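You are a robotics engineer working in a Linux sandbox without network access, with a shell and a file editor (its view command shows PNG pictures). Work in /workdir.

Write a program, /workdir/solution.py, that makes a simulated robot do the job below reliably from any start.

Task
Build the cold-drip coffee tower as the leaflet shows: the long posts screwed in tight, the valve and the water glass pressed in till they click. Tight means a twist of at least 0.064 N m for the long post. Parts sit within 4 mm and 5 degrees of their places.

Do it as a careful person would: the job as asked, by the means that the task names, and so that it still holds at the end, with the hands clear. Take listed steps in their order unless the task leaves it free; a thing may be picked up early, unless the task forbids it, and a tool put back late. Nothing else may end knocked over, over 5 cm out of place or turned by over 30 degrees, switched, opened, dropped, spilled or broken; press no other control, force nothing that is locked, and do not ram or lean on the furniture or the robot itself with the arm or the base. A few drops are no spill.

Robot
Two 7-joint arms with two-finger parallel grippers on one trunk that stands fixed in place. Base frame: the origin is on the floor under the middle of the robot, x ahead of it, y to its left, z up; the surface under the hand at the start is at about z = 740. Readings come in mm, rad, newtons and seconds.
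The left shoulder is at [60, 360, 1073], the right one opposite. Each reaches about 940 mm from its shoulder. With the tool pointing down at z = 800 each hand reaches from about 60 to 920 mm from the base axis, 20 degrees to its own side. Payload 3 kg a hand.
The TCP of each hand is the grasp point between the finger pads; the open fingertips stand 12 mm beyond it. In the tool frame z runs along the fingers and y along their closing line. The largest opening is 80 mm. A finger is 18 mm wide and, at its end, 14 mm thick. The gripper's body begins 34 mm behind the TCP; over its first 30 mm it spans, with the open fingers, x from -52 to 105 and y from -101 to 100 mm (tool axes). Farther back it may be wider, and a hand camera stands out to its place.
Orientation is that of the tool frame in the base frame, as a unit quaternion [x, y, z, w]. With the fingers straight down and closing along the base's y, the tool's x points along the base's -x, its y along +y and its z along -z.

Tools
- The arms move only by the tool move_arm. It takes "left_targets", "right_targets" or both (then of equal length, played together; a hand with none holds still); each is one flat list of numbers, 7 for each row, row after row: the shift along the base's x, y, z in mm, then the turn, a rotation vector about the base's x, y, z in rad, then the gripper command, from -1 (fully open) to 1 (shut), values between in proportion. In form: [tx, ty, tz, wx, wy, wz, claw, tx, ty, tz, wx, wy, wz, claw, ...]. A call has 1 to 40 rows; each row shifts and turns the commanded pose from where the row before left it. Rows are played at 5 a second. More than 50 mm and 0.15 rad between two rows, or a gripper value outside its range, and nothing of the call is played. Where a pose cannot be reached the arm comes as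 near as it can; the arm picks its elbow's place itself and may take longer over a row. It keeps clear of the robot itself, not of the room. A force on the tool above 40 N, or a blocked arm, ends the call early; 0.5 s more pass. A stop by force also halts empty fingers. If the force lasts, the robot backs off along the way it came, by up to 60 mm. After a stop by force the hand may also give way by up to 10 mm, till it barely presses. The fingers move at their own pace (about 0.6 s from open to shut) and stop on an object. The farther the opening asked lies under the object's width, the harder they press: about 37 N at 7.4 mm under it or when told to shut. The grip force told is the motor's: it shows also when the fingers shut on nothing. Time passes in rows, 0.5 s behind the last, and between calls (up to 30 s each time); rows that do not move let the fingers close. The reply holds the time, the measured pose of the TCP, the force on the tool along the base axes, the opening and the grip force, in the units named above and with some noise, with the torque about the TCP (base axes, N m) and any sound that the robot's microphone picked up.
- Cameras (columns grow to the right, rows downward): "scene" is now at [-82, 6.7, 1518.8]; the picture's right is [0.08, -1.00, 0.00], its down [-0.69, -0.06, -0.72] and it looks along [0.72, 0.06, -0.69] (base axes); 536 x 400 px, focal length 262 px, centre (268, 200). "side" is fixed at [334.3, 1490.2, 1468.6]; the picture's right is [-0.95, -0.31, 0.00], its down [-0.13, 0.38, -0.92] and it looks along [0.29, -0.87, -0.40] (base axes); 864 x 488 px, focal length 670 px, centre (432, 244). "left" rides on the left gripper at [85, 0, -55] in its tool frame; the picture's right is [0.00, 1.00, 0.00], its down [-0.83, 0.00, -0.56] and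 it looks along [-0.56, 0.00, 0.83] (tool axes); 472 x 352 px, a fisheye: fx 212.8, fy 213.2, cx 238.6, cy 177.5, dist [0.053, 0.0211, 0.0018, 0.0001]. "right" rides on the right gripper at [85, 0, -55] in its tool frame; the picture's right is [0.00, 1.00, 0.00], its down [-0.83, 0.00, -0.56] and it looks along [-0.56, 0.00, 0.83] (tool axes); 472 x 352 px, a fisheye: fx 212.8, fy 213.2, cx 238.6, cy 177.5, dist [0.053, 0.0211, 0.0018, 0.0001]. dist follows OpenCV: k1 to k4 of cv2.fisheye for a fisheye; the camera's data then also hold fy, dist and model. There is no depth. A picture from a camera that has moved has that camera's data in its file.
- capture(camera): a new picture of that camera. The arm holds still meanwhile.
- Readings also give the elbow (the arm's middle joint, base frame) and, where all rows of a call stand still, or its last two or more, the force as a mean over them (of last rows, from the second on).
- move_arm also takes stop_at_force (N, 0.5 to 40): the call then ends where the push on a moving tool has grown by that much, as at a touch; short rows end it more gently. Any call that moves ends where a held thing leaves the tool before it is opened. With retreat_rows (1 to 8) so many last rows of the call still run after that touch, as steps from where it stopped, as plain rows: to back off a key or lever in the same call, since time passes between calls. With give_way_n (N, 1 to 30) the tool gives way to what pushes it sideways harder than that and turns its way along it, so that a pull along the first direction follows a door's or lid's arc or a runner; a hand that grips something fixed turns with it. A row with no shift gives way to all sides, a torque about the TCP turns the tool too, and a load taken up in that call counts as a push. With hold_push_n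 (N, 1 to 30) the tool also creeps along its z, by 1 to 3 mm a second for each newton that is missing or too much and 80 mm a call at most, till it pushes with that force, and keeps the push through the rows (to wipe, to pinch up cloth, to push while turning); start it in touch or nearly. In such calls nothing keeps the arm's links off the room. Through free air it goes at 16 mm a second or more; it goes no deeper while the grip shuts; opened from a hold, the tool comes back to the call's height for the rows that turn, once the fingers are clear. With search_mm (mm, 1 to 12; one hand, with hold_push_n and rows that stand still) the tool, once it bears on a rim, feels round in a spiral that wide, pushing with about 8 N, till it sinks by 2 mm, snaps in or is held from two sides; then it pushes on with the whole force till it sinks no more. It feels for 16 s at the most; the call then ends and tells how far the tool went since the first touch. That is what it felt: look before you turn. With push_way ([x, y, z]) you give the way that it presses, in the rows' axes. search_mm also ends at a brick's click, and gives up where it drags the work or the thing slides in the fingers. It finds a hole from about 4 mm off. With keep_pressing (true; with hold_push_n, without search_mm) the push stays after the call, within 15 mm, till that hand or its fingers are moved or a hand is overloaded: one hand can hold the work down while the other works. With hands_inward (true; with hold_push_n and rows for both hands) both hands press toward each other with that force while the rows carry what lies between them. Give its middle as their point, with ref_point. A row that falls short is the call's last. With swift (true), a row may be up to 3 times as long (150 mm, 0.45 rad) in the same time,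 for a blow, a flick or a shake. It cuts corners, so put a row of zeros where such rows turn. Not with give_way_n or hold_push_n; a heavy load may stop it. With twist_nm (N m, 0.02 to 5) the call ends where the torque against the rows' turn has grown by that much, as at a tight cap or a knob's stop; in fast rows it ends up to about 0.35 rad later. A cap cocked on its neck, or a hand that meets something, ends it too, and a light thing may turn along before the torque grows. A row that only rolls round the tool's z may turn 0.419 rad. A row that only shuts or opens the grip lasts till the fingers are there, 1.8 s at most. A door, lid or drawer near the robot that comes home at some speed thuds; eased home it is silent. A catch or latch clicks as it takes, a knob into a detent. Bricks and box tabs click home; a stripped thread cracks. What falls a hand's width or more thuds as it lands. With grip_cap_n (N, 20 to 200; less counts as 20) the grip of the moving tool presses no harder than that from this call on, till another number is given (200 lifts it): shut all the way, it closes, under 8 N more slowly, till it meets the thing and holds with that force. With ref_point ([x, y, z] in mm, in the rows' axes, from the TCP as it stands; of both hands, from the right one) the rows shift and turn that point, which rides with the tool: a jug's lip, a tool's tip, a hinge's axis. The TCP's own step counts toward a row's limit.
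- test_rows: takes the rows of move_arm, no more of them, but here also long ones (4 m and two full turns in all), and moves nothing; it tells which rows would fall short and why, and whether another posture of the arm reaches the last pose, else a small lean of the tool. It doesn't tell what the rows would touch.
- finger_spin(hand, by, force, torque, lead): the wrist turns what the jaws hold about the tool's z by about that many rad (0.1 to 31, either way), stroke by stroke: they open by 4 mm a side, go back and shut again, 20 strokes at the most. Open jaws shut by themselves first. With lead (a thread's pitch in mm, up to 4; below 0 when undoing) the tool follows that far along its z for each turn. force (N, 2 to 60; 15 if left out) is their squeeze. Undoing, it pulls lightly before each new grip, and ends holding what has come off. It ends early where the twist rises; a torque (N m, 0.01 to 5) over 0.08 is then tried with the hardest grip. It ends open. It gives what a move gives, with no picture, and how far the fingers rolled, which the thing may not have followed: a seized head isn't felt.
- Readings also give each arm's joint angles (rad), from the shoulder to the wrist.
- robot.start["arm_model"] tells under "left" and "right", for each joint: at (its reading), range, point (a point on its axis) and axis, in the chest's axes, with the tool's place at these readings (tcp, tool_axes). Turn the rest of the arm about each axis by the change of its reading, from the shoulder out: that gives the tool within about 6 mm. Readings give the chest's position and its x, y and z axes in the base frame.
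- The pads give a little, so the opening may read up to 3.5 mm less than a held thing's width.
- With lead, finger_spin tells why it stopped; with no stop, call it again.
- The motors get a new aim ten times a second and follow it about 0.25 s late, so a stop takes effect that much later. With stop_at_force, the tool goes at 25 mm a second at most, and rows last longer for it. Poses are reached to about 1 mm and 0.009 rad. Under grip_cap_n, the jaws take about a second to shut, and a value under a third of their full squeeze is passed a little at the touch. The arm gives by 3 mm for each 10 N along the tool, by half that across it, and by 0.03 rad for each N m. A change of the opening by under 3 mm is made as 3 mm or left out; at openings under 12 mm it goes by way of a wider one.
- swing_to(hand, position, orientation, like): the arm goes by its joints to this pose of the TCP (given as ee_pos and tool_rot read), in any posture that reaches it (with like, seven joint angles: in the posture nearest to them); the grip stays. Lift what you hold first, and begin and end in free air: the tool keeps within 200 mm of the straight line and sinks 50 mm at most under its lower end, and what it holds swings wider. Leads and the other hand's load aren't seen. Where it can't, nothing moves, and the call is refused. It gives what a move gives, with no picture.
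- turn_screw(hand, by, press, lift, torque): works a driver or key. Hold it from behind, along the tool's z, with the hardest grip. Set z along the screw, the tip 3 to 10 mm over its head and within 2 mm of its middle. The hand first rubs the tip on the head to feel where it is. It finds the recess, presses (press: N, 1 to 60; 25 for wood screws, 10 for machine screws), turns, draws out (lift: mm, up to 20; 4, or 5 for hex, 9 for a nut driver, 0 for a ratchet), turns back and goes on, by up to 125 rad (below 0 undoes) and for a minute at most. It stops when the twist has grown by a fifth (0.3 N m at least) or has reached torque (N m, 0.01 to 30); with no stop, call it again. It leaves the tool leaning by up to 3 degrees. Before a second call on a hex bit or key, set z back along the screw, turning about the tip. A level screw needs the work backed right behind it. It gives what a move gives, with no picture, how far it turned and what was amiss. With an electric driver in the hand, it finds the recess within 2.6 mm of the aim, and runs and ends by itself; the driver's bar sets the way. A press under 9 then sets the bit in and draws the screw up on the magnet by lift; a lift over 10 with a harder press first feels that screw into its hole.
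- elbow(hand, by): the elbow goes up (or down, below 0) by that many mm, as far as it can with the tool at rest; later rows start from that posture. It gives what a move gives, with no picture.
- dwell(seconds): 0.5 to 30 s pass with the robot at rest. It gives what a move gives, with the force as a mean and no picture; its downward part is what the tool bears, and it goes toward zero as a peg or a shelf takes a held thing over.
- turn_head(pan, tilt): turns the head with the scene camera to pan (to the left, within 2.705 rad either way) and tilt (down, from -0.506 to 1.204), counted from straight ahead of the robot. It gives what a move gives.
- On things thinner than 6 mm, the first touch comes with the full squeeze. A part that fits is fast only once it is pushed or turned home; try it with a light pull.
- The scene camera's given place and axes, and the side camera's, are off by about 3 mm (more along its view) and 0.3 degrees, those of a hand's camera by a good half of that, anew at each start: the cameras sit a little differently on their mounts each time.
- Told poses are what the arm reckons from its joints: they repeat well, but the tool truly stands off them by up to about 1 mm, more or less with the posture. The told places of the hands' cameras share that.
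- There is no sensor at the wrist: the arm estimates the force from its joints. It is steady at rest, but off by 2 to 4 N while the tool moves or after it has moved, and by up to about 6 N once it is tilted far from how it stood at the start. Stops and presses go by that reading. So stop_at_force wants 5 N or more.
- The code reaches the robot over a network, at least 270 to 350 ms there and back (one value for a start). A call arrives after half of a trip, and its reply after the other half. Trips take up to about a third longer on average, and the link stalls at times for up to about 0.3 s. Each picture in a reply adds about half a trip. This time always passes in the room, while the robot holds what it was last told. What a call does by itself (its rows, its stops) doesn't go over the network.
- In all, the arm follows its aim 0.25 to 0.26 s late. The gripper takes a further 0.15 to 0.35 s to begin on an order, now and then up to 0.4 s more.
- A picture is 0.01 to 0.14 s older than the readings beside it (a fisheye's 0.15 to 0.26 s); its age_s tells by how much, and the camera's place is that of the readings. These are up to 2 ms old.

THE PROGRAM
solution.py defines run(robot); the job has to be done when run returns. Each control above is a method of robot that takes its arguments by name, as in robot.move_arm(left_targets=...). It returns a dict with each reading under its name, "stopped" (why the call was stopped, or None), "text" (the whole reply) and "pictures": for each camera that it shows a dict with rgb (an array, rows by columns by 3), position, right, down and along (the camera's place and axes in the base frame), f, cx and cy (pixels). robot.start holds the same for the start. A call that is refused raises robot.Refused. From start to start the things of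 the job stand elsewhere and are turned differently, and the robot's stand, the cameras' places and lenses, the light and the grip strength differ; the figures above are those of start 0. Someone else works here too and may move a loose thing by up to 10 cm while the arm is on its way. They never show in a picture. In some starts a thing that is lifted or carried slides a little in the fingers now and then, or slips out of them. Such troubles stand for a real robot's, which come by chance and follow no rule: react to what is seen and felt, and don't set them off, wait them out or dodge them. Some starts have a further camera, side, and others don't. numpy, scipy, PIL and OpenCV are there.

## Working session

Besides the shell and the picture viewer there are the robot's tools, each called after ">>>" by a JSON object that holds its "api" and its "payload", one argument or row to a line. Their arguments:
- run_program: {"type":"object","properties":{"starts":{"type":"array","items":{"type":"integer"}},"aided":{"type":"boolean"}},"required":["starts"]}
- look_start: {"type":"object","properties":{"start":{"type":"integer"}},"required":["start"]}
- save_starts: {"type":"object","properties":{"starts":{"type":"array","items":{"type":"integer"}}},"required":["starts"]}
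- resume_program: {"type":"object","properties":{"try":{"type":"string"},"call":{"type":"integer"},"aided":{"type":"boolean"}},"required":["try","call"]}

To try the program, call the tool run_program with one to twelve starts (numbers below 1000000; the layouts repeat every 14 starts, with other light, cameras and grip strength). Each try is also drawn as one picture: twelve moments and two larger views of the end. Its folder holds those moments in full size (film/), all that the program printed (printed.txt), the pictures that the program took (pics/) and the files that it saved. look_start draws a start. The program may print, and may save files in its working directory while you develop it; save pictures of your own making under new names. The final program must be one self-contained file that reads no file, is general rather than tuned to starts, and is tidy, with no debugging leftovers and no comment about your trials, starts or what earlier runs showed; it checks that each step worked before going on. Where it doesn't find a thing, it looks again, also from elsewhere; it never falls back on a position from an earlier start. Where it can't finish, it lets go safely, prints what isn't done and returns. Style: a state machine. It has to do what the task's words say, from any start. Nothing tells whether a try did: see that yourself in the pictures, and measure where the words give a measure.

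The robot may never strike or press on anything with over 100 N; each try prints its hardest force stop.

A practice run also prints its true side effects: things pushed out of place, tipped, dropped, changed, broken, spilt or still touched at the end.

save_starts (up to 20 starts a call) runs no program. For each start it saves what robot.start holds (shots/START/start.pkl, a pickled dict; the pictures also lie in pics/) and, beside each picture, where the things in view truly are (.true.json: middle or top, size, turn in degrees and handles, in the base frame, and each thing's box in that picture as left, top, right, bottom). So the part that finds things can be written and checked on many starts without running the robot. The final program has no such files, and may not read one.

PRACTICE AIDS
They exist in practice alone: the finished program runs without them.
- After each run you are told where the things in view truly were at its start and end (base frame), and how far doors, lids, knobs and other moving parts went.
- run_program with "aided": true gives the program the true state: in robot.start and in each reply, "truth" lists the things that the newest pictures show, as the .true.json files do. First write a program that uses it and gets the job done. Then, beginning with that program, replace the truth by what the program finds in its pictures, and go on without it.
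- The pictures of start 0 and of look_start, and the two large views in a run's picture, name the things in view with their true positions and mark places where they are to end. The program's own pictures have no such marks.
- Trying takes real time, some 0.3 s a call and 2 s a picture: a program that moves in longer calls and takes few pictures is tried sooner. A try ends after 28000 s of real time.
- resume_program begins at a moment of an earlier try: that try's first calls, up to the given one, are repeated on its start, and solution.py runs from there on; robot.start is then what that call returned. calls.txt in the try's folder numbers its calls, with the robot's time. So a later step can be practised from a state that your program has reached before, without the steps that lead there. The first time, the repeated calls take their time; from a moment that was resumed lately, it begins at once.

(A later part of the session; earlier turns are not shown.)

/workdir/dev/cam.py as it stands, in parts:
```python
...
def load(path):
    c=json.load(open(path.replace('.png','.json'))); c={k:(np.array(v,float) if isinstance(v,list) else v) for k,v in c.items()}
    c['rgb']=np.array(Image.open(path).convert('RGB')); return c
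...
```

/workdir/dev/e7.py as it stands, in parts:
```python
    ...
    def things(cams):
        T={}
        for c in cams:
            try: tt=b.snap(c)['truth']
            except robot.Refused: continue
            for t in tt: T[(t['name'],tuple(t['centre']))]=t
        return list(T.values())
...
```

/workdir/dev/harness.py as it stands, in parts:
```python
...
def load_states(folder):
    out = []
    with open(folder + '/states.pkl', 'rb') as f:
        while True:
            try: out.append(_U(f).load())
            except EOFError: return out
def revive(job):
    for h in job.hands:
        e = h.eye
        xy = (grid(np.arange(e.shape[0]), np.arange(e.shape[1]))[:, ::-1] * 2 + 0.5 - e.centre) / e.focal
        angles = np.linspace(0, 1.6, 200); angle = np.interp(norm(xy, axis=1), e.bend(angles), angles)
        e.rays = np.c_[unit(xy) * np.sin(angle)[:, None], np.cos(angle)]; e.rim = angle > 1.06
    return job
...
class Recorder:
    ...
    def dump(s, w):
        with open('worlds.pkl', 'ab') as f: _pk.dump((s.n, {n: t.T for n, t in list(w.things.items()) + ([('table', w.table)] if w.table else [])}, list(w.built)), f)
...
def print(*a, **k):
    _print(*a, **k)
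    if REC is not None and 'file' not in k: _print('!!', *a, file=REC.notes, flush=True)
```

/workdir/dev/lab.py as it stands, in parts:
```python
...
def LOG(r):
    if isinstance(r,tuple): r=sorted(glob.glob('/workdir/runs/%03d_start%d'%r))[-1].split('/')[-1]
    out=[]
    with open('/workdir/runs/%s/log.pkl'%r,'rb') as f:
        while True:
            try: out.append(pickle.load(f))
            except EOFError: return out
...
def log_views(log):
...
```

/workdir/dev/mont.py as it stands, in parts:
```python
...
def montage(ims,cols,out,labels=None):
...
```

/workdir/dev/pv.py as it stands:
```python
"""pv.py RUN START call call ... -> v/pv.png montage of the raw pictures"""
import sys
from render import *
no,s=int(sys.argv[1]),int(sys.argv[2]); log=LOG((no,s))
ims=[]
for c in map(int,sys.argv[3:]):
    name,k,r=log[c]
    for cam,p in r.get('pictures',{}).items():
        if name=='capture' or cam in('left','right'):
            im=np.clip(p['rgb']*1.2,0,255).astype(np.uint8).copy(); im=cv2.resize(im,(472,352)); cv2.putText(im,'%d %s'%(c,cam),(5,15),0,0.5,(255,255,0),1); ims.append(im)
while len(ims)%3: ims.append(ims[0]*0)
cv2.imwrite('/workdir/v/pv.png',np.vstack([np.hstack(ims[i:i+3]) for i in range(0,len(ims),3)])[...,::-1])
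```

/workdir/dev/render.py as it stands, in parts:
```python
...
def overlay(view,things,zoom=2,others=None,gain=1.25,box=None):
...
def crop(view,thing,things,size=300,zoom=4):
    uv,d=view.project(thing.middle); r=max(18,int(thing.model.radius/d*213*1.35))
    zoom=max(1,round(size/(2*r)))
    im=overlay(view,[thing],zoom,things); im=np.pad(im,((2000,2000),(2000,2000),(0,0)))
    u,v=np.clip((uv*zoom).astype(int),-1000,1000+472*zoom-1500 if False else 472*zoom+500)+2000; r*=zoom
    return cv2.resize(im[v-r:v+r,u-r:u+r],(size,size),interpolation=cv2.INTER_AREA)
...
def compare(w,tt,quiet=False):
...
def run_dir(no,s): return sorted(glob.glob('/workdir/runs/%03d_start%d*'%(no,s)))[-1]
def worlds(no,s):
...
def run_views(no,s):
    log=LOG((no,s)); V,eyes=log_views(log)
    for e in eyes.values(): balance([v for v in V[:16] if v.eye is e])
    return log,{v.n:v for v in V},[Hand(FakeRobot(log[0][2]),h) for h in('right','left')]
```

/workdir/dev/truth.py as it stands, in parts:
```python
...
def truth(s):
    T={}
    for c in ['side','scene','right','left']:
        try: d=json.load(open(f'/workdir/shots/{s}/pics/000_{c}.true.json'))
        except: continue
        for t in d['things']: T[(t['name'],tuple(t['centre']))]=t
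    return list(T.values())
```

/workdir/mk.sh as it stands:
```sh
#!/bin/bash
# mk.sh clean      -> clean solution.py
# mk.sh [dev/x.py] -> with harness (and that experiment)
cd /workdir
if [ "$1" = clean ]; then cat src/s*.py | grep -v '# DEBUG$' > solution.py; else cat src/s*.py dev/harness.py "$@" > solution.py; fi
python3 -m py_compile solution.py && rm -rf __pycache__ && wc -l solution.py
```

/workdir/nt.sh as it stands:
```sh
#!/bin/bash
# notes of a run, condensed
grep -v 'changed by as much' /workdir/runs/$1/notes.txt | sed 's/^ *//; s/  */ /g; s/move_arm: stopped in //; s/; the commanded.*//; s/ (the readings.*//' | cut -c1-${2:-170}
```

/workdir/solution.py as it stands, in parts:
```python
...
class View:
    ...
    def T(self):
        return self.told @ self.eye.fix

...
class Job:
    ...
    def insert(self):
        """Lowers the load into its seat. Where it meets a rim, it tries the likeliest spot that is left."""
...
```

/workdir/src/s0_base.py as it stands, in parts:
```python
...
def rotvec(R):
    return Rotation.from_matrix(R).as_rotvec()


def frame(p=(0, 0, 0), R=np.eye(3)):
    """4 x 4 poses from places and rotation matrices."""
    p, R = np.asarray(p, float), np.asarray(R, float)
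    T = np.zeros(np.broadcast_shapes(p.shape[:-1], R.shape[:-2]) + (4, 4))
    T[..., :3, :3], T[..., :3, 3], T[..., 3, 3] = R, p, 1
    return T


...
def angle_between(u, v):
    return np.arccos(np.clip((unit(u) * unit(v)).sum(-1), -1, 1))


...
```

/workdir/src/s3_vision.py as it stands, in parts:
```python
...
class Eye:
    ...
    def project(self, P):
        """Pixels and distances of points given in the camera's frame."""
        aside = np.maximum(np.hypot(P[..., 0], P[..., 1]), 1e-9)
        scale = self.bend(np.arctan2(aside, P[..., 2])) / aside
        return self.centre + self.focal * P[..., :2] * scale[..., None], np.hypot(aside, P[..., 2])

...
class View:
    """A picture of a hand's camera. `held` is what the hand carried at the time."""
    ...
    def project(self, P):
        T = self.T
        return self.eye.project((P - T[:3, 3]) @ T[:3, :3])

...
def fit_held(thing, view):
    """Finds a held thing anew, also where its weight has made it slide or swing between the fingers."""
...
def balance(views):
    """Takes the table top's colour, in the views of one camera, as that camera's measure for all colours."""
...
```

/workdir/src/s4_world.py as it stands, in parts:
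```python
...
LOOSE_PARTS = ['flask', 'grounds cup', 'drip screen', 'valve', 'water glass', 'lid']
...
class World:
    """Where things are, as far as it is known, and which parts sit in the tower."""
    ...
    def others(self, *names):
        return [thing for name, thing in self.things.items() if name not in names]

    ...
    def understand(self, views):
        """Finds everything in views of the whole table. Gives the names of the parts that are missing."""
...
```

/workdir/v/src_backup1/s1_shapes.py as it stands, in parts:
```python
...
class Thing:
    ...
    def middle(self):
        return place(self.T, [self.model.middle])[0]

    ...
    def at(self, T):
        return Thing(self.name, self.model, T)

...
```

```bash
cd /workdir; for s in 5; do echo "#### $s"; ./nt.sh 016_start$s 130 | grep -v 'stroke\|torque grew\|^follow 0.[6-9]\|^tower 0.[6-9]\|^setting\|== carry\|== lift\|== choose\|== grasp\|^load 0.[5-9].*\[ *-\?0\.[0-9]* *-\?0\.[0-9]* *-\?0\.'; done
```

```text
#### 5
4 3s == survey base
TRUTH grounds cup [-193.8 -135.6 -10.5] 0
38 51s == draw_base base
shift [0. 0. 0.] 0.07
plan flask r c0.4 tilt0 phi0 h67 seat
[46] row 1 (right hand): the force on the tool passed its limit at 40 N
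gap -0.60 [-0.59 0.24 -0.51] [0.46 -0.15 0.09]
50 107s == insert flask
peck [0. 0.] [0.11 -0.13 8.96] [-0.04 0.62 0.16] [-1.4 -0.3 5.5]
61 123s == check flask
check 0.64 [-0.25 -0.15 1.25] 0.21
TRUTH flask [0.3 0.7 -0.2] 0 base [0.3 0.7 -0. ] 0
foresee grounds cup inf
aside water glass r c7.3 tilt29 phi-45 h77 [655.5 -482.97 769. ]
follow 0.55 [-0.41 -0.08 -0.03] 1.22
follow 0.51 [-0.4 -0.33 0.78] 1.15
rival 0.42 [-3.04 20.77 1.11] 112.84
gap -1.30 [-0.04 0.43 0.08] [0.44 0.22 0.79]
74 174s == lay water glass
load 0.52 [-1.2 0.48 0.99] 0.20 gap 55.80
foresee grounds cup inf
aside grounds cup r c13.9 tilt26 phi135 h23 [711.33 -193.56 776.77]
follow -0.05 [0.1 -0.45 -0.53] 0.10
rival 0.00 [-30.43 -12.57 17.27] 142.73
!! grounds cup: it is no longer there
82 206s == recover grounds cup
foresee drip screen 0.72
foresee valve 5.00
foresee water glass 1.71
foresee lid 0.45
plan long post 1 l c0.0 tilt0 phi0 h107 seat
gap 0.60 [-0.43 -0.6 0.01] [0.43 1.53 1.4 ]
97 240s == insert long post 1
peck [0. 0.] [0.94 0.93 13.3 ] [0.35 1.17 5.89] [0.5 0.9 1.7]
105 252s == screw long post 1
205 408s == check long post 1
check 0.47 [-0.47 -0.49 2. ] 0.31
TRUTH long post 1 [0.3 -0.4 1.1] 0 base [0.3 -1. -0. ] 0
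plan long post 2 l c0.0 tilt0 phi0 h107 seat
gap 0.60 [0.19 0.46 -0.69] [-0.66 1.4 0.04]
222 438s == insert long post 2
peck [0. 0.] [-0.54 -0.17 12.72] [-0.82 0.12 6.32] [0.3 1.8 0.2]
230 449s == screw long post 2
357 636s == check long post 2
check 0.58 [1.04 2.08 1.52] 0.82
TRUTH long post 2 [0.2 -0.7 0.1] 0 base [0.2 -0.7 -0. ] 0
plan long post 3 l c0.1 tilt0 phi-0 h107 seat
gap 0.60 [0.4 -0.18 -0.32] [0.75 1.45 0.46]
370 664s == insert long post 3
peck [0. 0.] [-0.19 0.49 12.71] [0.19 -0.61 6.11] [1.8 -1.1 4.8]
378 675s == screw long post 3
435 774s == check long post 3
check 0.69 [0.68 1.23 0.34] 0.47
TRUTH long post 3 [1. -0.8 1.1] 0 base [0.6 -0.1 -0. ] 0
plan cup shelf l c0.7 tilt0 phi-0 h5 seat
gap -0.30 [0.02 -0.4 0.02] [-0.1 1.23 -0.09]
450 800s == insert cup shelf
load 0.45 [0.28 0.15 -0.52] 0.37 gap 51.00
load 0.43 [-0.01 0.05 -0.02] 0.01 gap 51.00
peck [0. 0.] [-0.14 -0.17 14.61] [0.16 -0.32 1.31] [1.5 1. 0.5]
461 818s == check cup shelf
check 0.55 [0.32 -0.08 0.98] 0.09
TRUTH cup shelf [-0.1 -1.1 1.6] 0 base [-0.1 -0.1 -0. ] 0
462 818s == search grounds cup
TRUTH grounds cup [-3.7 2. 0.6] 0
plan grounds cup r c0.6 tilt3 phi0 h60 seat
gap -0.50 [-0.34 -0.3 -0.62] [-0.59 0.16 -0.33]
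489 870s == insert grounds cup
peck [0. 0.] [-0.08 0.21 31.29] [-0.35 0.02 -0.01] [-0.1 -0.3 0.5]
500 889s == check grounds cup
check 0.74 [-0.35 -0.12 1.88] 0.18
TRUTH grounds cup [-0.5 -0. 0.4] 0 base [0.5 -0. -0. ] 0
plan drip screen r c0.7 tilt1 phi-0 h32 seat
follow 0.53 [-0.14 0.2 0.13] 1.18
rival 0.49 [-0.77 -7.83 1.64] 26.73
follow 0.53 [-0.26 -0.11 -0.22] 1.44
rival 0.46 [6.23 1.66 -14.59] 134.44
gap -1.00 [-0.37 -0.09 -0.07] [-0.55 -0.06 0.75]
load 0.41 [-0.44 0.06 -0.38] 0.01 gap 12.00
514 912s == insert drip screen
peck [0. 0.] [0.14 -0.29 19.47] [0.34 0.01 1.57] [-0.3 -0.2 -0.3]
525 930s == check drip screen
check 0.34 [-0.2 0.22 0.78] 0.20
TRUTH drip screen [0.6 0.3 1.2] 0 base [0.6 0.3 -0. ] 0
plan short post 1 l c0.0 tilt0 phi0 h65 seat
gap -0.30 [-0.4 -0.52 -0.06] [0.89 0.87 1.68]
540 959s == insert short post 1
peck [0. 0.] [-0.42 -0.81 12.14] [-0.72 -0.31 -3.76] [1.2 0.9 0.8]
551 976s == check short post 1
check 0.46 [-1.27 -0.67 -2.54] 0.38
TRUTH short post 1 [-0.5 -0. -6.3] 0 base [-0.2 0.4 -0. ] 0
plan short post 2 l c0.0 tilt0 phi-0 h59 seat
gap 0.60 [-0.08 0.36 0.07] [1.68 1.42 0.34]
567 1004s == insert short post 2
peck [0. 0.] [0.45 0.35 11.75] [0.34 -0.02 -3.05] [1.3 1.8 0.8]
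578 1021s == check short post 2
check 0.64 [-0.79 -0.18 -2.33] 0.05
TRUTH short post 2 [0.3 -0.6 -5.3] 0 base [0.7 0.4 -0. ] 0
plan short post 3 l c0.2 tilt14 phi-15 h59 seat
gap 0.30 [0.29 0.35 -0.09] [-0.18 0.87 -0.8 ]
593 1045s == insert short post 3
peck [0. 0.] [-0.6 0. 12.18] [-0.17 -0.13 -3.22] [0.2 1.5 -0.3]
604 1062s == check short post 3
check 0.56 [0.7 -0.89 -2.98] 1.30
TRUTH short post 3 [0.1 -0.7 -5.3] 0 base [0.9 0. -0. ] 0
plan top shelf r c0.7 tilt0 phi-0 h21 seat
gap -1.70 [-0.63 0. -0.34] [-0.03 -0.31 0.08]
619 1094s == insert top shelf
peck [0. 0.] [0.36 -0.1 16.01] [-0.11 -0.25 -3.39] [0.5 -0.3 -0.9]
630 1112s == check top shelf
check 0.68 [-0.69 -0.9 -5.73] 0.31
TRUTH top shelf [-0.4 -0.9 -4.9] 0 base [0.6 0.1 -0. ] 0
plan valve r c5.0 tilt20 phi-60 h56 seat
follow 0.59 [0.24 -0.57 0.28] 0.07
follow 0.58 [-0.18 -0.06 0.39] 0.27
gap -1.10 [-0.32 0.09 -0.49] [-0.07 -1.23 0.69]
644 1141s == insert valve
tower 0.55 0 [-0.1 -0.3 -5.82] [-0.11 -0.12 -0.15]
peck [0. 0.] [-0.82 0.32 29.93] [-1.05 0.37 23.22] [0.2 0.5 -1.7]
[653] heard: snap
press [0.1 0.97 0.42] [-2. 1.1 22.6]
656 1166s == check valve
tower 0.49 0 [-0.71 1.29 1.2 ] [-0.04 0.15 0.01]
check 0.61 [0.98 -0.13 -4.35] 1.61
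TRUTH valve [0.3 0.6 -4.9] 0 base [1.3 1.6 -0. ] 0
plan water glass r c1.7 tilt45 phi-45 h61 seat
gap -1.60 [-0.03 -0.43 -0.64] [0.06 1.06 0.42]
671 1196s == insert water glass
supports [0.43 0.25 -0. ] 0.00
supports [0.34 0.12 -0. ] 0.00
peck [0. 0.] [0.1 0.09 13.26] [0.29 0.51 1.7 ] [0. -0.6 2. ]
[680] heard: snap
press [0.44 0.51 0.47] [-1.5 -2.1 19.9]
683 1218s == check water glass
check 0.63 [0.33 1.06 -2.96] 2.90
TRUTH water glass [1.4 2. -5.4] 0 base [2.4 3. -0. ] 0
plan lid l c0.4 tilt1 phi-0 h24 seat
gap -1.00 [0.32 0.41 -0.52] [1.75 1.15 0.65]
load 0.31 [-0.19 0.33 0.03] 0.02 gap 15.00
697 1250s == insert lid
held [0.56 0.6 0.67 0.35 0.51 0.29 0.24] [0.0, 0.6, 1.7, 5.5, 1.4, 8.9, 12.2]
load 0.67 [0.13 0.07 1.61] 2.84 gap 15.00
peck [0. 0.] [-0.28 0.18 8.39] [0.87 -0.33 -0.53] [-0.4 1.2 5. ]
708 1267s == check lid
check 0.60 [1.08 -0.85 -4.29] 0.87
TRUTH lid [0.9 -0.7 -5.7] 0 base [-0.1 0.3 -0. ] 0
709 1267s == inspect lid
!! The tower is built.
```

```bash
cd /workdir/dev; python3 - <<'E'
from render import *
log=LOG((16,5))
for c in range(38,49):
    n,k,r=log[c]
    rows=np.array(k.get('right_targets',[])).reshape(-1,7)
    print(c,n,len(rows),rows[:,:3].sum(0) if len(rows) else '',rows[-1,6] if len(rows) else '',{a:b for a,b in k.items() if 'targ' not in a},r.get('right_ee_pos'),r.get('right_finger_gap'),r.get('right_contact_force'),r.get('stopped'))
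t=log[38][2]['truth']; t=t['things'] if isinstance(t,dict) else t
print([(x['name'],x['centre'],x['tilt']) for x in t])
print(log[46][2]['text'][:700])
w=worlds(16,5)[0]
print({n:(t.middle.round().tolist(),round(float(np.degrees(angle_between(t.axis,Z))))) for n,t in w.things.items() if n in LOOSE_PARTS})
E
python3 pv.py 16 5 40 42 45
```

```text
38 move_arm 0   {} [441.0, -549.5, 1022.3] 80.1 [-0.4, 0.7, -0.9] None
39 move_arm 27 [ 255.59  390.   -131.29] -0.54 {} [695.7, -159.8, 891.1] 62.1 [-0.1, 0.3, 0.0] None
40 capture 0   {'camera': 'right'} None None None None
41 move_arm 8 [  1.11  -0.12 -34.92] -0.54 {'stop_at_force': 10} [697.3, -159.7, 856.4] 62.1 [0.5, 0.0, 0.2] None
42 capture 0   {'camera': 'right'} None None None None
43 move_arm 6 [ -0.76  -0.39 -20.32] -0.54 {'stop_at_force': 10} [696.3, -159.8, 835.7] 62.1 [0.0, -0.8, 0.2] None
44 move_arm 5 [ -0.33  -0.35 -14.58] -0.54 {'stop_at_force': 8} [696.0, -160.5, 821.7] 62.1 [0.3, -0.8, 1.4] None
45 capture 0   {'camera': 'right'} None None None None
46 move_arm 1 [0. 0. 0.] 1.0 {} [696.5, -160.1, 822.3] 39.0 [1.1, 0.1, 0.8] stopped in row 1 (right hand): the force on the tool passed its limit at 40 N (the readings are from after the stop); the commanded pose is now the measured one
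47 move_arm 1 [0. 0. 0.] 1.0 {} [696.1, -160.3, 822.4] 39.0 [0.5, -0.2, 0.0] None
48 move_arm 2 [ 0.  0. 10.] 1.0 {} [696.0, -160.6, 832.4] 39.0 [-0.2, 0.3, -1.5] None
[('tower base', [706.0, 3.0, 749.0], 0), ('cup shelf', [800.0, 376.0, 773.0], 0), ('top shelf', [805.0, -372.0, 774.0], 0), ('short post', [750.0, 237.0, 795.0], 0), ('short post', [805.0, 238.0, 795.0], 0), ('short post', [860.0, 239.0, 795.0], 0), ('coffee flask', [697.0, -160.0, 786.0], 0), ('grounds cup', [687.0, -273.0, 785.0], 0), ('drip screen', [643.0, -333.0, 767.0], 0), ('walnut lid', [602.0, 164.0, 754.0], 0), ('long post', [679.0, 431.0, 819.0], 0), ('long post', [680.0, 371.0, 819.0], 0), ('long post', [681.0, 311.0, 819.0], 0), ('drip valve', [828.0, -235.0, 762.0], 75), ('water glass', [897.0, -151.0, 771.0], 43)]
time: 96.9
left_ee_pos: [440.2, 549.9, 1022.1]
left_tool_rot: [0.0, 1.0, 0.002, -0.002]
left_contact_force: [0.8, 1.6, 0.2]
left_mean force: [-0.12, 1.33, -0.68]
left_moment: [-0.12, 0.09, 0.12]
left_finger_gap: 80.1
left_grip_force: 0.2
left_joint angles: [-0.361, -0.309, -0.098, 2.538, -0.042, 0.913, -0.429]
left_elbow: [40.1, 361.0, 1399.1]
right_ee_pos: [696.5, -160.1, 822.3]
right_tool_rot: [1.0, -0.002, 0.002, -0.001]
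right_contact_force: [1.1, 0.1, 0.8]
right_mean force: [-0.19, -0.92, 3.28]
right_moment: [-0.06, 0.1, -0.04]
right_finger_gap: 39.0
right_grip_force: 24.3
right_joint angles: [0.133, 0.698, 0.188, 1.737, -0.182, 0.719, -2.723]
right_elbow: [320.9, -310.1, 1263.1]
right j
{'flask': ([696.0, -160.0, 787.0], 0), 'grounds cup': ([881.0, -137.0, 795.0], 141), 'water glass': ([896.0, -151.0, 772.0], 43), 'valve': ([827.0, -234.0, 763.0], 76), 'drip screen': ([643.0, -333.0, 768.0], 1), 'lid': ([602.0, 164.0, 755.0], 1)}
```

View /workdir/v/pv.png

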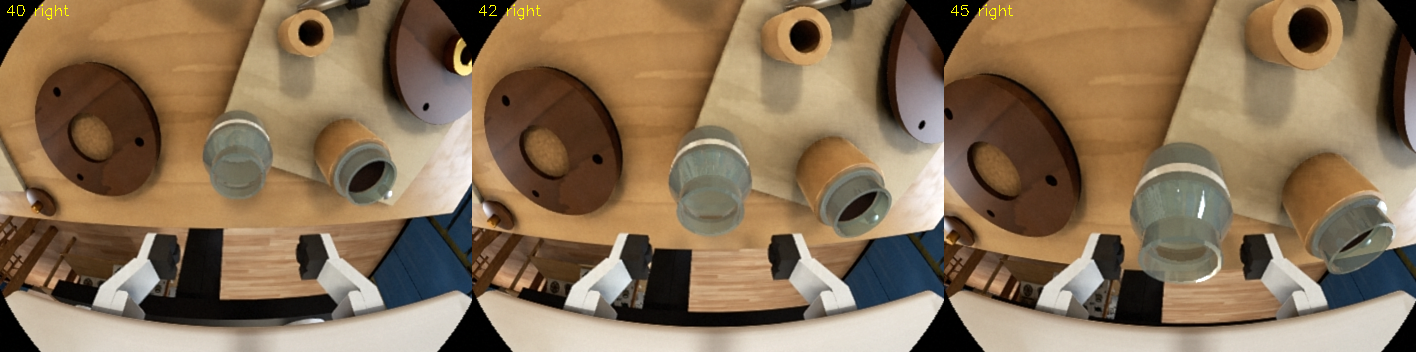

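```bash
cd /workdir/dev; cat > t9.py <<'E'
"""t9.py run:start ... : understand on the survey of a run"""
from render import *
for a in sys.argv[1:]:
    no,s=map(int,a.split(':')); log=LOG((no,s)); V,eyes=log_views(log); V=V[:16]
    for e in eyes.values(): balance([v for v in V if v.eye is e])
    w=World(); t0=time.time(); miss=w.understand(V)
    t=log[V[0].n][2].get('truth') or log[0][2].get('truth')
    tt=truth(s%14) if not t else [x for v in V for x in (lambda t:t['things'] if isinstance(t,dict) else t)(log[v.n][2]['truth'])]
    print(a,'%.0fs'%(time.time()-t0),miss,compare(w,tt,3))
    for d in w.debug[3:]: print('   ',d)
    pickle.dump({n:t.T for n,t in w.things.items()},open('/workdir/v/w9.pkl','wb'))
    montage([overlay(v,w.others(),1) for v in V[:8]],'/workdir/v/o.png',4) if 0 else cv2.imwrite('/workdir/v/o.png',np.vstack([np.hstack([overlay(v,w.others(),1) for v in V[i:i+4]]) for i in (0,4)])[...,::-1])
E
cat truth.py; python3 t9.py 16:5
```

```text
import json
def truth(s):
    T={}
    for c in ['side','scene','right','left']:
        try: d=json.load(open(f'/workdir/shots/{s}/pics/000_{c}.true.json'))
        except: continue
        for t in d['things']: T[(t['name'],tuple(t['centre']))]=t
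    return list(T.values())
16:5 48s [] []
    [[(0.68, 'flask', [696, -160, 787]), (0.53, 'flask', [894, -148, 776])]]
    [[(0.63, 'grounds cup', [686, -273, 786]), (0.52, 'grounds cup', [881, -137, 798]), (0.51, 'grounds cup', [696, -162, 803])]]
    [[(0.65, 'water glass', [896, -151, 772]), (0.44, 'water glass', [698, -159, 776])]]
    [[(0.62, 'valve', [827, -234, 763])]]
    [[(0.61, 'drip screen', [643, -333, 768])]]
    [[(0.68, 'lid', [602, 164, 755])]]
```

View /workdir/v/o.png

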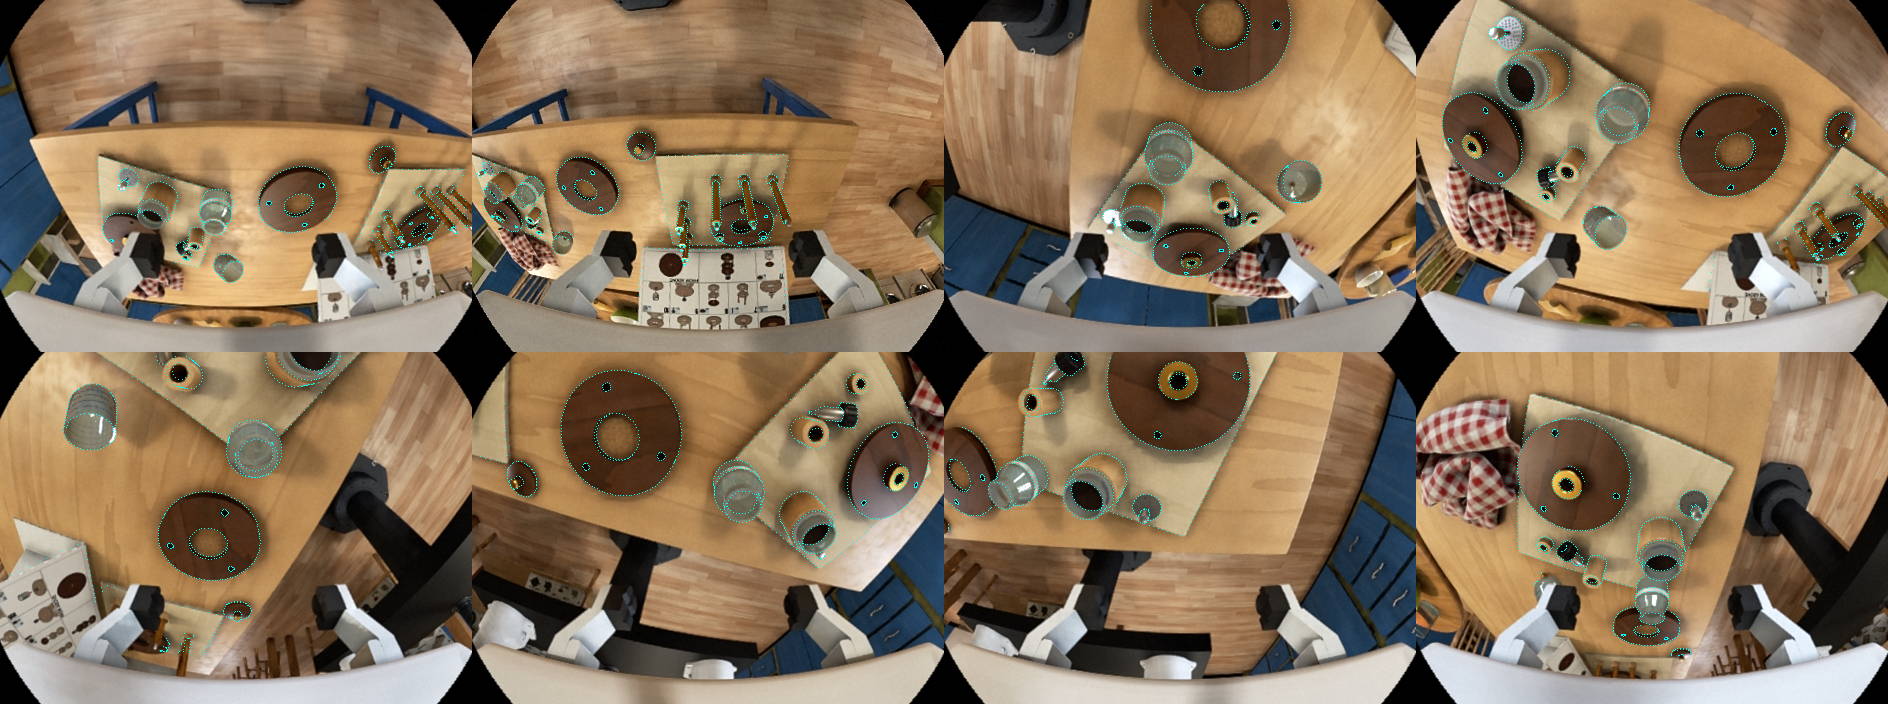

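```bash
cd /workdir; ./mk.sh >/dev/null; diff runs/016_start5/solution.py solution.py | grep '^[<>]' | cut -c1-150 | head -40; cd dev; python3 - <<'E'
from render import *
import harness if False else None
E
python3 - <<'E'
import sys; sys.path.insert(0,'/workdir/dev')
from render import *
st=load_states('/workdir/runs/016_start5')
job=st[1][2]
for d in job.world.debug[3:6]: print(d)
print(job.world['glass board'].T[:3], pickle.load(open('/workdir/v/w9.pkl','rb'))['glass board'][:3])
E
```

```text
[[(0.69, 'flask', [696, -160, 787]), (0.55, 'flask', [894, -148, 776]), (0.53, 'flask', [894, -147, 776])]]
[[(0.52, 'grounds cup', [696, -162, 803]), (0.5, 'grounds cup', [881, -137, 795]), (0.47, 'grounds cup', [684, -276, 786])]]
[[(0.66, 'water glass', [896, -151, 772]), (0.64, 'water glass', [896, -151, 772]), (0.45, 'water glass', [698, -159, 776])]]
[[   0.94    0.34    0.    769.56]
 [  -0.34    0.94    0.   -308.54]
 [  -0.     -0.      1.    740.  ]] [[   0.94    0.34    0.    769.56]
 [  -0.34    0.94   -0.   -308.53]
 [  -0.     -0.      1.    740.  ]]  File "<stdin>", line 2
    import harness if False else None
                   ^^
SyntaxError: invalid syntax
```

```bash
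cd /workdir/dev; cat > hv.py <<'E'
"""hv.py run:start:call:name ... crops of held things (load as in the next saved state)"""
from render import *
ims=[]; cache_={}
for a in sys.argv[1:]:
    no,s,c=map(int,a.split(':')[:3])
    if (no,s) not in cache_: cache_[no,s]=(run_views(no,s),load_states(run_dir(no,s)))
    (log,V,hands),st=cache_[no,s]
    job=revive([x for x in st if x[0]>=c and x[2].hand.load][0][2]); h=job.hand
    v=View(log[c][2]['pictures'][h.side],h.eye,h.gap)
    t=h.load.at(v.tool@h.load.T)
    t2,q=fit_held(t,v); print(a,t.name,q,t2.middle-t.middle)
    raw=crop(v,t2.at(frame([0,0,0])@t2.T),[t2],400)
    uv,d=v.project(t2.middle); r=max(18,int(t2.model.radius/d*213*1.35)); im=np.pad(np.clip(v.rgb*1.25,0,255).astype(np.uint8),((400,400),(400,400),(0,0))); u,w=uv.astype(int)+400
    ims.append(np.vstack([cv2.resize(im[w-r:w+r,u-r:u+r],(400,400),interpolation=cv2.INTER_CUBIC),raw]))
cv2.imwrite('/workdir/v/hv.png',np.hstack(ims)[...,::-1])
E
python3 hv.py 16:1:659 16:5:514 16:5:697 16:1:529
```

```text
16:1:659 short post 1 0.6689219363385539 [0.09 0.   0.04]Traceback (most recent call last):
  File "/workdir/dev/hv.py", line 9, in <module>
    v=View(log[c][2]['pictures'][h.side],h.eye,h.gap)
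           ~~~~~~~~~~~~~~~~~~~~~^^^^^^^^
KeyError: 'right'
```

View /workdir/v/hv.png

```text
The path /workdir/v/hv.png does not exist. Please provide a valid path.
```

```bash
cd /workdir/dev; sed -i "s/    job=revive(\[x for x in st if x\[0\]>=c and x\[2\].hand.load\]\[0\]\[2\]); h=job.hand/    job=revive([x for x in st if x[0]>=c and x[2].hand.load][0][2]); h=job.hand\n    while log[c][0]!='capture': c+=1/" hv.py; python3 hv.py 16:1:659 16:5:514 16:5:697 16:1:529
```

```text
16:1:659 short post 1 0.6689219363385539 [0.09 0.   0.04]
16:5:514 drip screen 0.5650877040258935 [-0.51  0.26  0.46]
 held [0.56 0.6 0.67 0.35 0.51 0.29 0.24] [0.0, 0.6, 1.7, 5.5, 1.4, 8.9, 12.2]
16:5:697 lid 0.6681021064785035 [-0.58 -0.13 -1.62]
16:1:529 cup shelf 0.483408631637724 [ 0.02 -0.05  0.05]
```

View /workdir/v/hv.png

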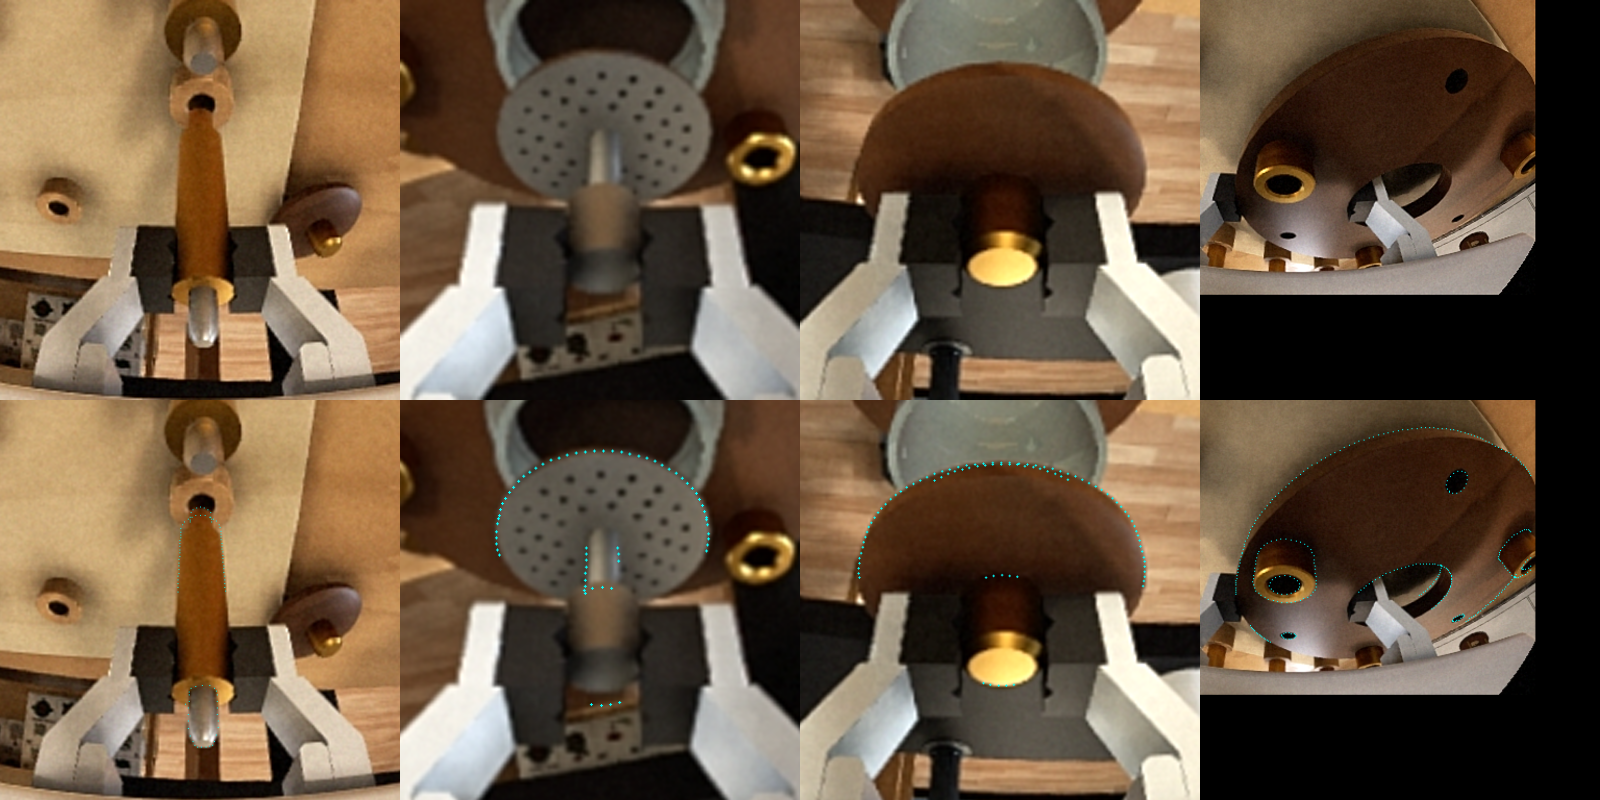

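```bash
cd /workdir; for s in 8 9; do echo "#### $s"; ./nt.sh 016_start$s 120 | grep  '^peck\|^!!\|== insert\|^held\|heard\|^press\|limit\|^aside\|^foresee.*\(inf\|[0-9][0-9]\.\)' | awk '/== insert/{printf "\n%s %s %s: ", $1,$5,$6; next} {printf "%s | ", $0}' | sed 's/peck \[\([^]]*\)\] \[[^]]*\] \(\[[^]]*\]\) \[[^]]*\]/P[\1]\2/g' | cut -c1-700; done
```

```text
#### 8

62 flask : P[0. 0.][-0.03 0.04 0.59] | 
88 long post: P[0. 0.][-0.37 -0.3 4.89] | 
250 long post: P[0. 0.][0.29 0.06 5.81] | 
410 long post: P[0. 0.][-0.07 0.72 4.4 ] | 
588 cup shelf: P[0. 0.][-0.01 0.5 1.21] | 
615 grounds cup: P[0. 0.][0.69 -0.38 1.35] | 
640 drip screen: P[0. 0.][-0.06 0.2 1.58] | 
667 short post: P[0. 0.][0.25 0.45 -3.53] | 
691 short post: P[0. 0.][-0.16 -0.62 -3.85] | 
717 short post: P[0. 0.][0.02 -0.43 -3.07] | 
745 top shelf: P[0. 0.][0.63 0.45 7.5 ] | press [0.97 0.45 7.3 ] [-0.6 -1.2 -1.4] | 
771 valve : held [0.41 0.46 0.4 0.25 0.25 0.21 0.18] [0.2, 1.5, 0.6, 5.0, 3.9, 7.5, 11.2] | held [0.33 0.37 0.32 0.33 0.18 0.16 0.17] [0.7, 1.4, 3.2, 0.8, 5.1, 7.1, 9.5] | P[0. 0.][-0.03 -0.37 13.39] | [780] heard: snap | press [0.73 -0.89 -0.08] [-2.1 -1. 18.9] | !! water glass: it lies otherwise than it did | held [0.21 0.39 0.11 0.1 0.15 0.17 0.18] [0.1, 4.4, 8.6, 13.0, 18.9, 17.1, 21.3] | !! water glass: it lies otherwise than it did | !! water glass: it lies otherwise than it did | 
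825 water glass: P[0. 0.][0.52 0. 3.33] | [834] heard: snap | press [0.77 0.64 1.16] [-0.7 -1.9 19.5] | 
851 lid : held [0.31 0.36 0.31 0.16 0.11 0.29 0.06] [0.2, 2.4, 0.2, 5.6, 10.3, 1.1, 23.9] | held [0.32 0.34 0.31 0.3 0.27 0.33 0.13] [0.0, 1.1, 1.5, 2.7, 2.0, 0.1, 5.8] | P[0. 0.][0.57 -0.35 -0.47] | !! The tower is built. | 
#### 9

58 flask : P[0. 0.][0.7 0.07 0.17] | 
84 long post: P[0. 0.][0.5 0.12 6.37] | 
248 long post: P[0. 0.][-0.44 -0.07 6.06] | 
395 long post: P[0. 0.][-0.28 -0.2 5.56] | 
670 cup shelf: P[0. 0.][0.77 -0.15 -1.2 ] | 
695 grounds cup: held [0.5 0.49 0.46 0.37 0.5 0.53 0.34] [0.3, 2.5, 2.9, 5.7, 0.3, 0.4, 5.9] | P[0. 0.][0.5 -0.38 -0.36] | 
720 drip screen: P[0. 0.][0.81 -0.08 1.63] | 
745 short post: held [0.55 0.56 0.62 0.53 0.52 0.47 0.45] [0.1, 2.9, 0.2, 3.1, 6.3, 7.5, 10.5] | P[0. 0.][-1.11 -0.22 -3.26] | 
771 short post: P[0. 0.][-1.24 0.25 7.03] | P[0. 0.][-0.82 0.19 -2.68] | 
801 short post: held [0.61 0.65 0.68 0.6 0.55 0.51 0.42] [0.3, 1.1, 2.1, 2.7, 5.8, 6.1, 9.0] | P[0. 0.][-1.29 0.07 10.36] | P[0. 0.][-1.41 -0.01 9.86] | P[0. 0.][-1.33 0.28 8.94] | P[0. 0.][-0.94 0.11 -3.25] | 
838 top shelf: held [0.25 0.43 0.43 0.37 0.21 0.2 0.35] [1.1, 4.6, 4.6, 3.9, 2.8, 17.6, 4.1] | P[0. 0.][-0.4 0.04 8.18] | press [0.16 0.36 8.08] [-0.6 0.5 1. ] | 
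868 valve : P[0. 0.][0.13 0.34 23.9 ] | [877] heard: snap | press [1.38 -0.16 -0.54] [-3.1 1.8 23.3] | !! water glass: it lies otherwise than it did | !! water glass: it lies otherwise than it did | 
898 water glass: P[0. 0.][0.13 0.2 17.55] | P[-1.12 -1.12][-1.09 -1.04 8.38] | P[1.5 -1.12][1.31 -0.89 8. ] | P[-1.12 1.88][-0.68 2.25 8.42] | P[2.25 1.5 ][1.63 1.47 8.07] | P[-2.62 0.38][-2.72 0.17 8.66] | P[0. -2.62][-0.12 -2.1 8.31] | P[3. -0.38][2.2 0.57 8.29] | P[2.62 -1.88][2.51 -1.26 8.12] | P[-2.25 -2.62][-2.37 -2.13 8.21] | P[-1.88 1.5 ][-2.29 2.02 8.3 ] | P[0.75 -3.38][0.54 -2.45 8.08] | P[0.75 3. ][0.58 3.16 8.36] | P[-0.75 0.38][-0.69 0.84 8.16] | !! water glass: it does not go in | 
962 water glass: P[0. 0.][-0.22 -0.01 8.92] | P[1.88 0. ][2.05 0.53 8.81] | P[0.38 -1.88][0.32 -1.41 8.61] | P[-0.38 1.88][-0.08 1.81 8.97] | P[-2.25 0. ][-1.85 0.4 9.05] | P[-1.88 -2.25][-1.49 -1.95 8.79] | P[1.88 -2.25][1.18 -2.25 8.92] | P[1.12 2.62][0.7 2.79 9.01] | P[-2.25 2.25][-2.05 1.71 8.89] | P[3. -0.75][2.83 -0.27 9.01] | P[-3. -0.75][-2.51 -0.22 9.18] | P[2.62 2.25][2.82 1.89 9.02] | P[-0.38 -3.38][-0.54 -2.95 9.02] | P[-1.88 3.38][-0.93 3.33 8.91] | !! water glass: it does not go in | !! water glass: the right hand met something | !! water glass: the right hand met something | !! water glass: the right hand met something | !! water glass: the right hand met something | !! Not do
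```

```bash
cd /workdir/dev; python3 - <<'E'
from render import *
def pose(r,h): return frame(r[h+'_ee_pos'],Rotation.from_quat(r[h+'_tool_rot']).as_matrix())
for s,lo,hi in ((9,801,826),(1,88,96),(1,530,545)):
    log=LOG((16,s)); prev=None
    for c,(n,k,r) in enumerate(log):
        if 'left_ee_pos' not in r: continue
        if lo<=c<=hi and n=='move_arm':
            h='left' if 'left_targets' in k else 'right'
            rows=np.array(k[h+'_targets']).reshape(-1,7)
            a,b=pose(prev,h),pose(r,h)
            print(c,len(rows),'cmd',rows[:,:3].sum(0),'err',b[:3,3]-a[:3,3]-rows[:,:3].sum(0),'rot err mrad',(1000*(rotvec(b[:3,:3]@a[:3,:3].T)-rows[:,3:6].sum(0))).round(),'S' if r['stopped'] else '')
        prev=r
    print()
E
```

```text
801 10 cmd [ -65.49 -213.17  144.33] err [-0.21 -0.33  0.67] rot err mrad [-2. -5. -3.] 
803 5 cmd [ -0.59  -0.4  -17.17] err [ 0.49 -0.6  -0.33] rot err mrad [3. 5. 1.] 
805 3 cmd [-0.66 -0.07 -5.91] err [-0.14  0.47 -0.29] rot err mrad [ 1. -3. -0.] 
806 3 cmd [ 0.88 -0.35 -0.36] err [0.32 0.55 0.16] rot err mrad [-5. -4.  1.] 
807 3 cmd [-0.32 -0.55 -1.66] err [-0.08 -0.35  0.06] rot err mrad [ 3. -3.  1.] 
808 3 cmd [ 0.08  0.35 -1.56] err [-0.08 -0.25  0.26] rot err mrad [ 4.  7. -8.] 
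809 12 cmd [  0.08   0.25 -15.26] err [-1.28  0.35 13.36] rot err mrad [-5.  0.  1.] S
810 3 cmd [ 1.28 -0.35  4.64] err [ 0.82 -0.45 -0.34] rot err mrad [4. 1. 1.] 
811 3 cmd [-0.82  0.45 -1.16] err [ 1.02 -0.25  0.06] rot err mrad [4. 1. 1.] 
812 3 cmd [-1.02  0.25 -1.56] err [-0.78  0.55  0.16] rot err mrad [-5.  0.  1.] 
813 12 cmd [  0.78  -0.55 -15.16] err [-1.28  0.25 12.86] rot err mrad [-4.  2.  1.] S
814 4 cmd [ 1.28 -0.25  5.14] err [0.42 0.15 0.06] rot err mrad [-0. -3. -4.] 
815 3 cmd [-0.42 -0.15 -1.56] err [ 0.52  0.25 -0.24] rot err mrad [-0. -3. -4.] 
816 3 cmd [-0.52 -0.25 -1.26] err [-0.28  0.15  0.06] rot err mrad [0. 6. 2.] 
817 12 cmd [  0.28  -0.15 -15.06] err [-0.88  0.15 11.96] rot err mrad [2. 7. 4.] S
818 4 cmd [ 0.88 -0.15  6.04] err [0.82 0.05 0.96] rot err mrad [ 2. -5. -4.] 
819 3 cmd [-0.82 -0.05 -2.46] err [-0.28 -0.45 -0.34] rot err mrad [ 2. -5.  5.] 
820 3 cmd [ 0.28  0.45 -1.16] err [ 0.12  0.05 -0.14] rot err mrad [-7.  5. -5.] 
821 11 cmd [ -0.12  -0.05 -14.86] err [-0.78 -0.25 -0.24] rot err mrad [6. 3. 1.] 
822 1 cmd [0. 0. 0.] err [1.2 0.8 0.3] rot err mrad [-8. -1.  1.] 
823 1 cmd [0. 0. 0.] err [ 0.  -0.1  0. ] rot err mrad [0. 0. 0.] 
824 5 cmd [-16.53   5.14  57.45] err [ 0.33  0.16 -0.15] rot err mrad [ 2. -0.  2.] 
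826 30 cmd [-327.27  483.45   26.46] err [-0.63 -0.35  0.14] rot err mrad [  633.    93. -6236.] 

88 23 cmd [  47.9  -226.32    9.66] err [ 0.1   0.12 -0.16] rot err mrad [-6. -8.  3.] 
90 4 cmd [  0.13  -2.59 -14.52] err [-0.03  0.29  0.52] rot err mrad [ 4. -2.  2.] 
92 3 cmd [-0.04  0.17 -5.45] err [ 0.14 -0.07 -0.05] rot err mrad [-5.  0.  0.] 
93 3 cmd [-0.57  0.46 -1.24] err [-0.43 -0.06  0.34] rot err mrad [ 5.  4. -7.] 
94 3 cmd [ 0.43  0.06 -1.84] err [ 0.57 -0.36 -0.46] rot err mrad [ 2. -5.  1.] 
95 3 cmd [-0.57  0.36 -1.04] err [-0.73  0.44 -0.26] rot err mrad [-2. -1.  1.] 
96 9 cmd [  0.73  -0.44 -10.94] err [-0.23  0.44  4.84] rot err mrad [1. 5. 1.] S

530 23 cmd [   3.24 -281.83  136.85] err [ 0.46  0.23 -0.75] rot err mrad [ 1. -4.  8.] 
532 4 cmd [ -0.22  -1.2  -14.  ] err [-0.58 -0.6   0.5 ] rot err mrad [-2. -0. -6.] 
534 3 cmd [ 1.58 -0.48 -5.04] err [ 0.72  0.48 -0.16] rot err mrad [-3.  3. -5.] 
535 3 cmd [-1.07 -0.14 -1.1 ] err [-0.93 -0.16 -0.3 ] rot err mrad [ 5. -2.  3.] 
536 3 cmd [ 0.93  0.16 -1.2 ] err [0.57 0.14 0.1 ] rot err mrad [-2.  5.  3.] 
537 3 cmd [-0.57 -0.14 -1.6 ] err [-0.53  0.24  0.1 ] rot err mrad [-1. -6. -5.] 
538 14 cmd [  0.53  -0.24 -18.5 ] err [-0.03 -0.26 16.1 ] rot err mrad [-7. -5. -7.] S
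539 4 cmd [1.01 1.24 5.3 ] err [-0.21  0.16 -0.1 ] rot err mrad [8. 4. 7.] 
540 3 cmd [ 0.21 -0.16 -1.4 ] err [-0.11  0.06 -0.  ] rot err mrad [-0.  4. -1.] 
541 3 cmd [ 0.11 -0.06 -1.5 ] err [-0.31  0.26  0.3 ] rot err mrad [ 3. -6. -1.] 
542 14 cmd [  0.31  -0.26 -18.7 ] err [-0.61 -0.34 14.4 ] rot err mrad [ 1. -8.  5.] S
543 4 cmd [-1.99  0.34  7.  ] err [ 0.39 -0.14 -0.1 ] rot err mrad [-4.  9. -5.] 
544 3 cmd [-0.39  0.14 -1.4 ] err [ 0.29  0.06 -0.2 ] rot err mrad [-3.  1. -5.] 
545 3 cmd [-0.29 -0.06 -1.3 ] err [0.39 0.06 0.3 ] rot err mrad [ 7. -0.  3.] 
```

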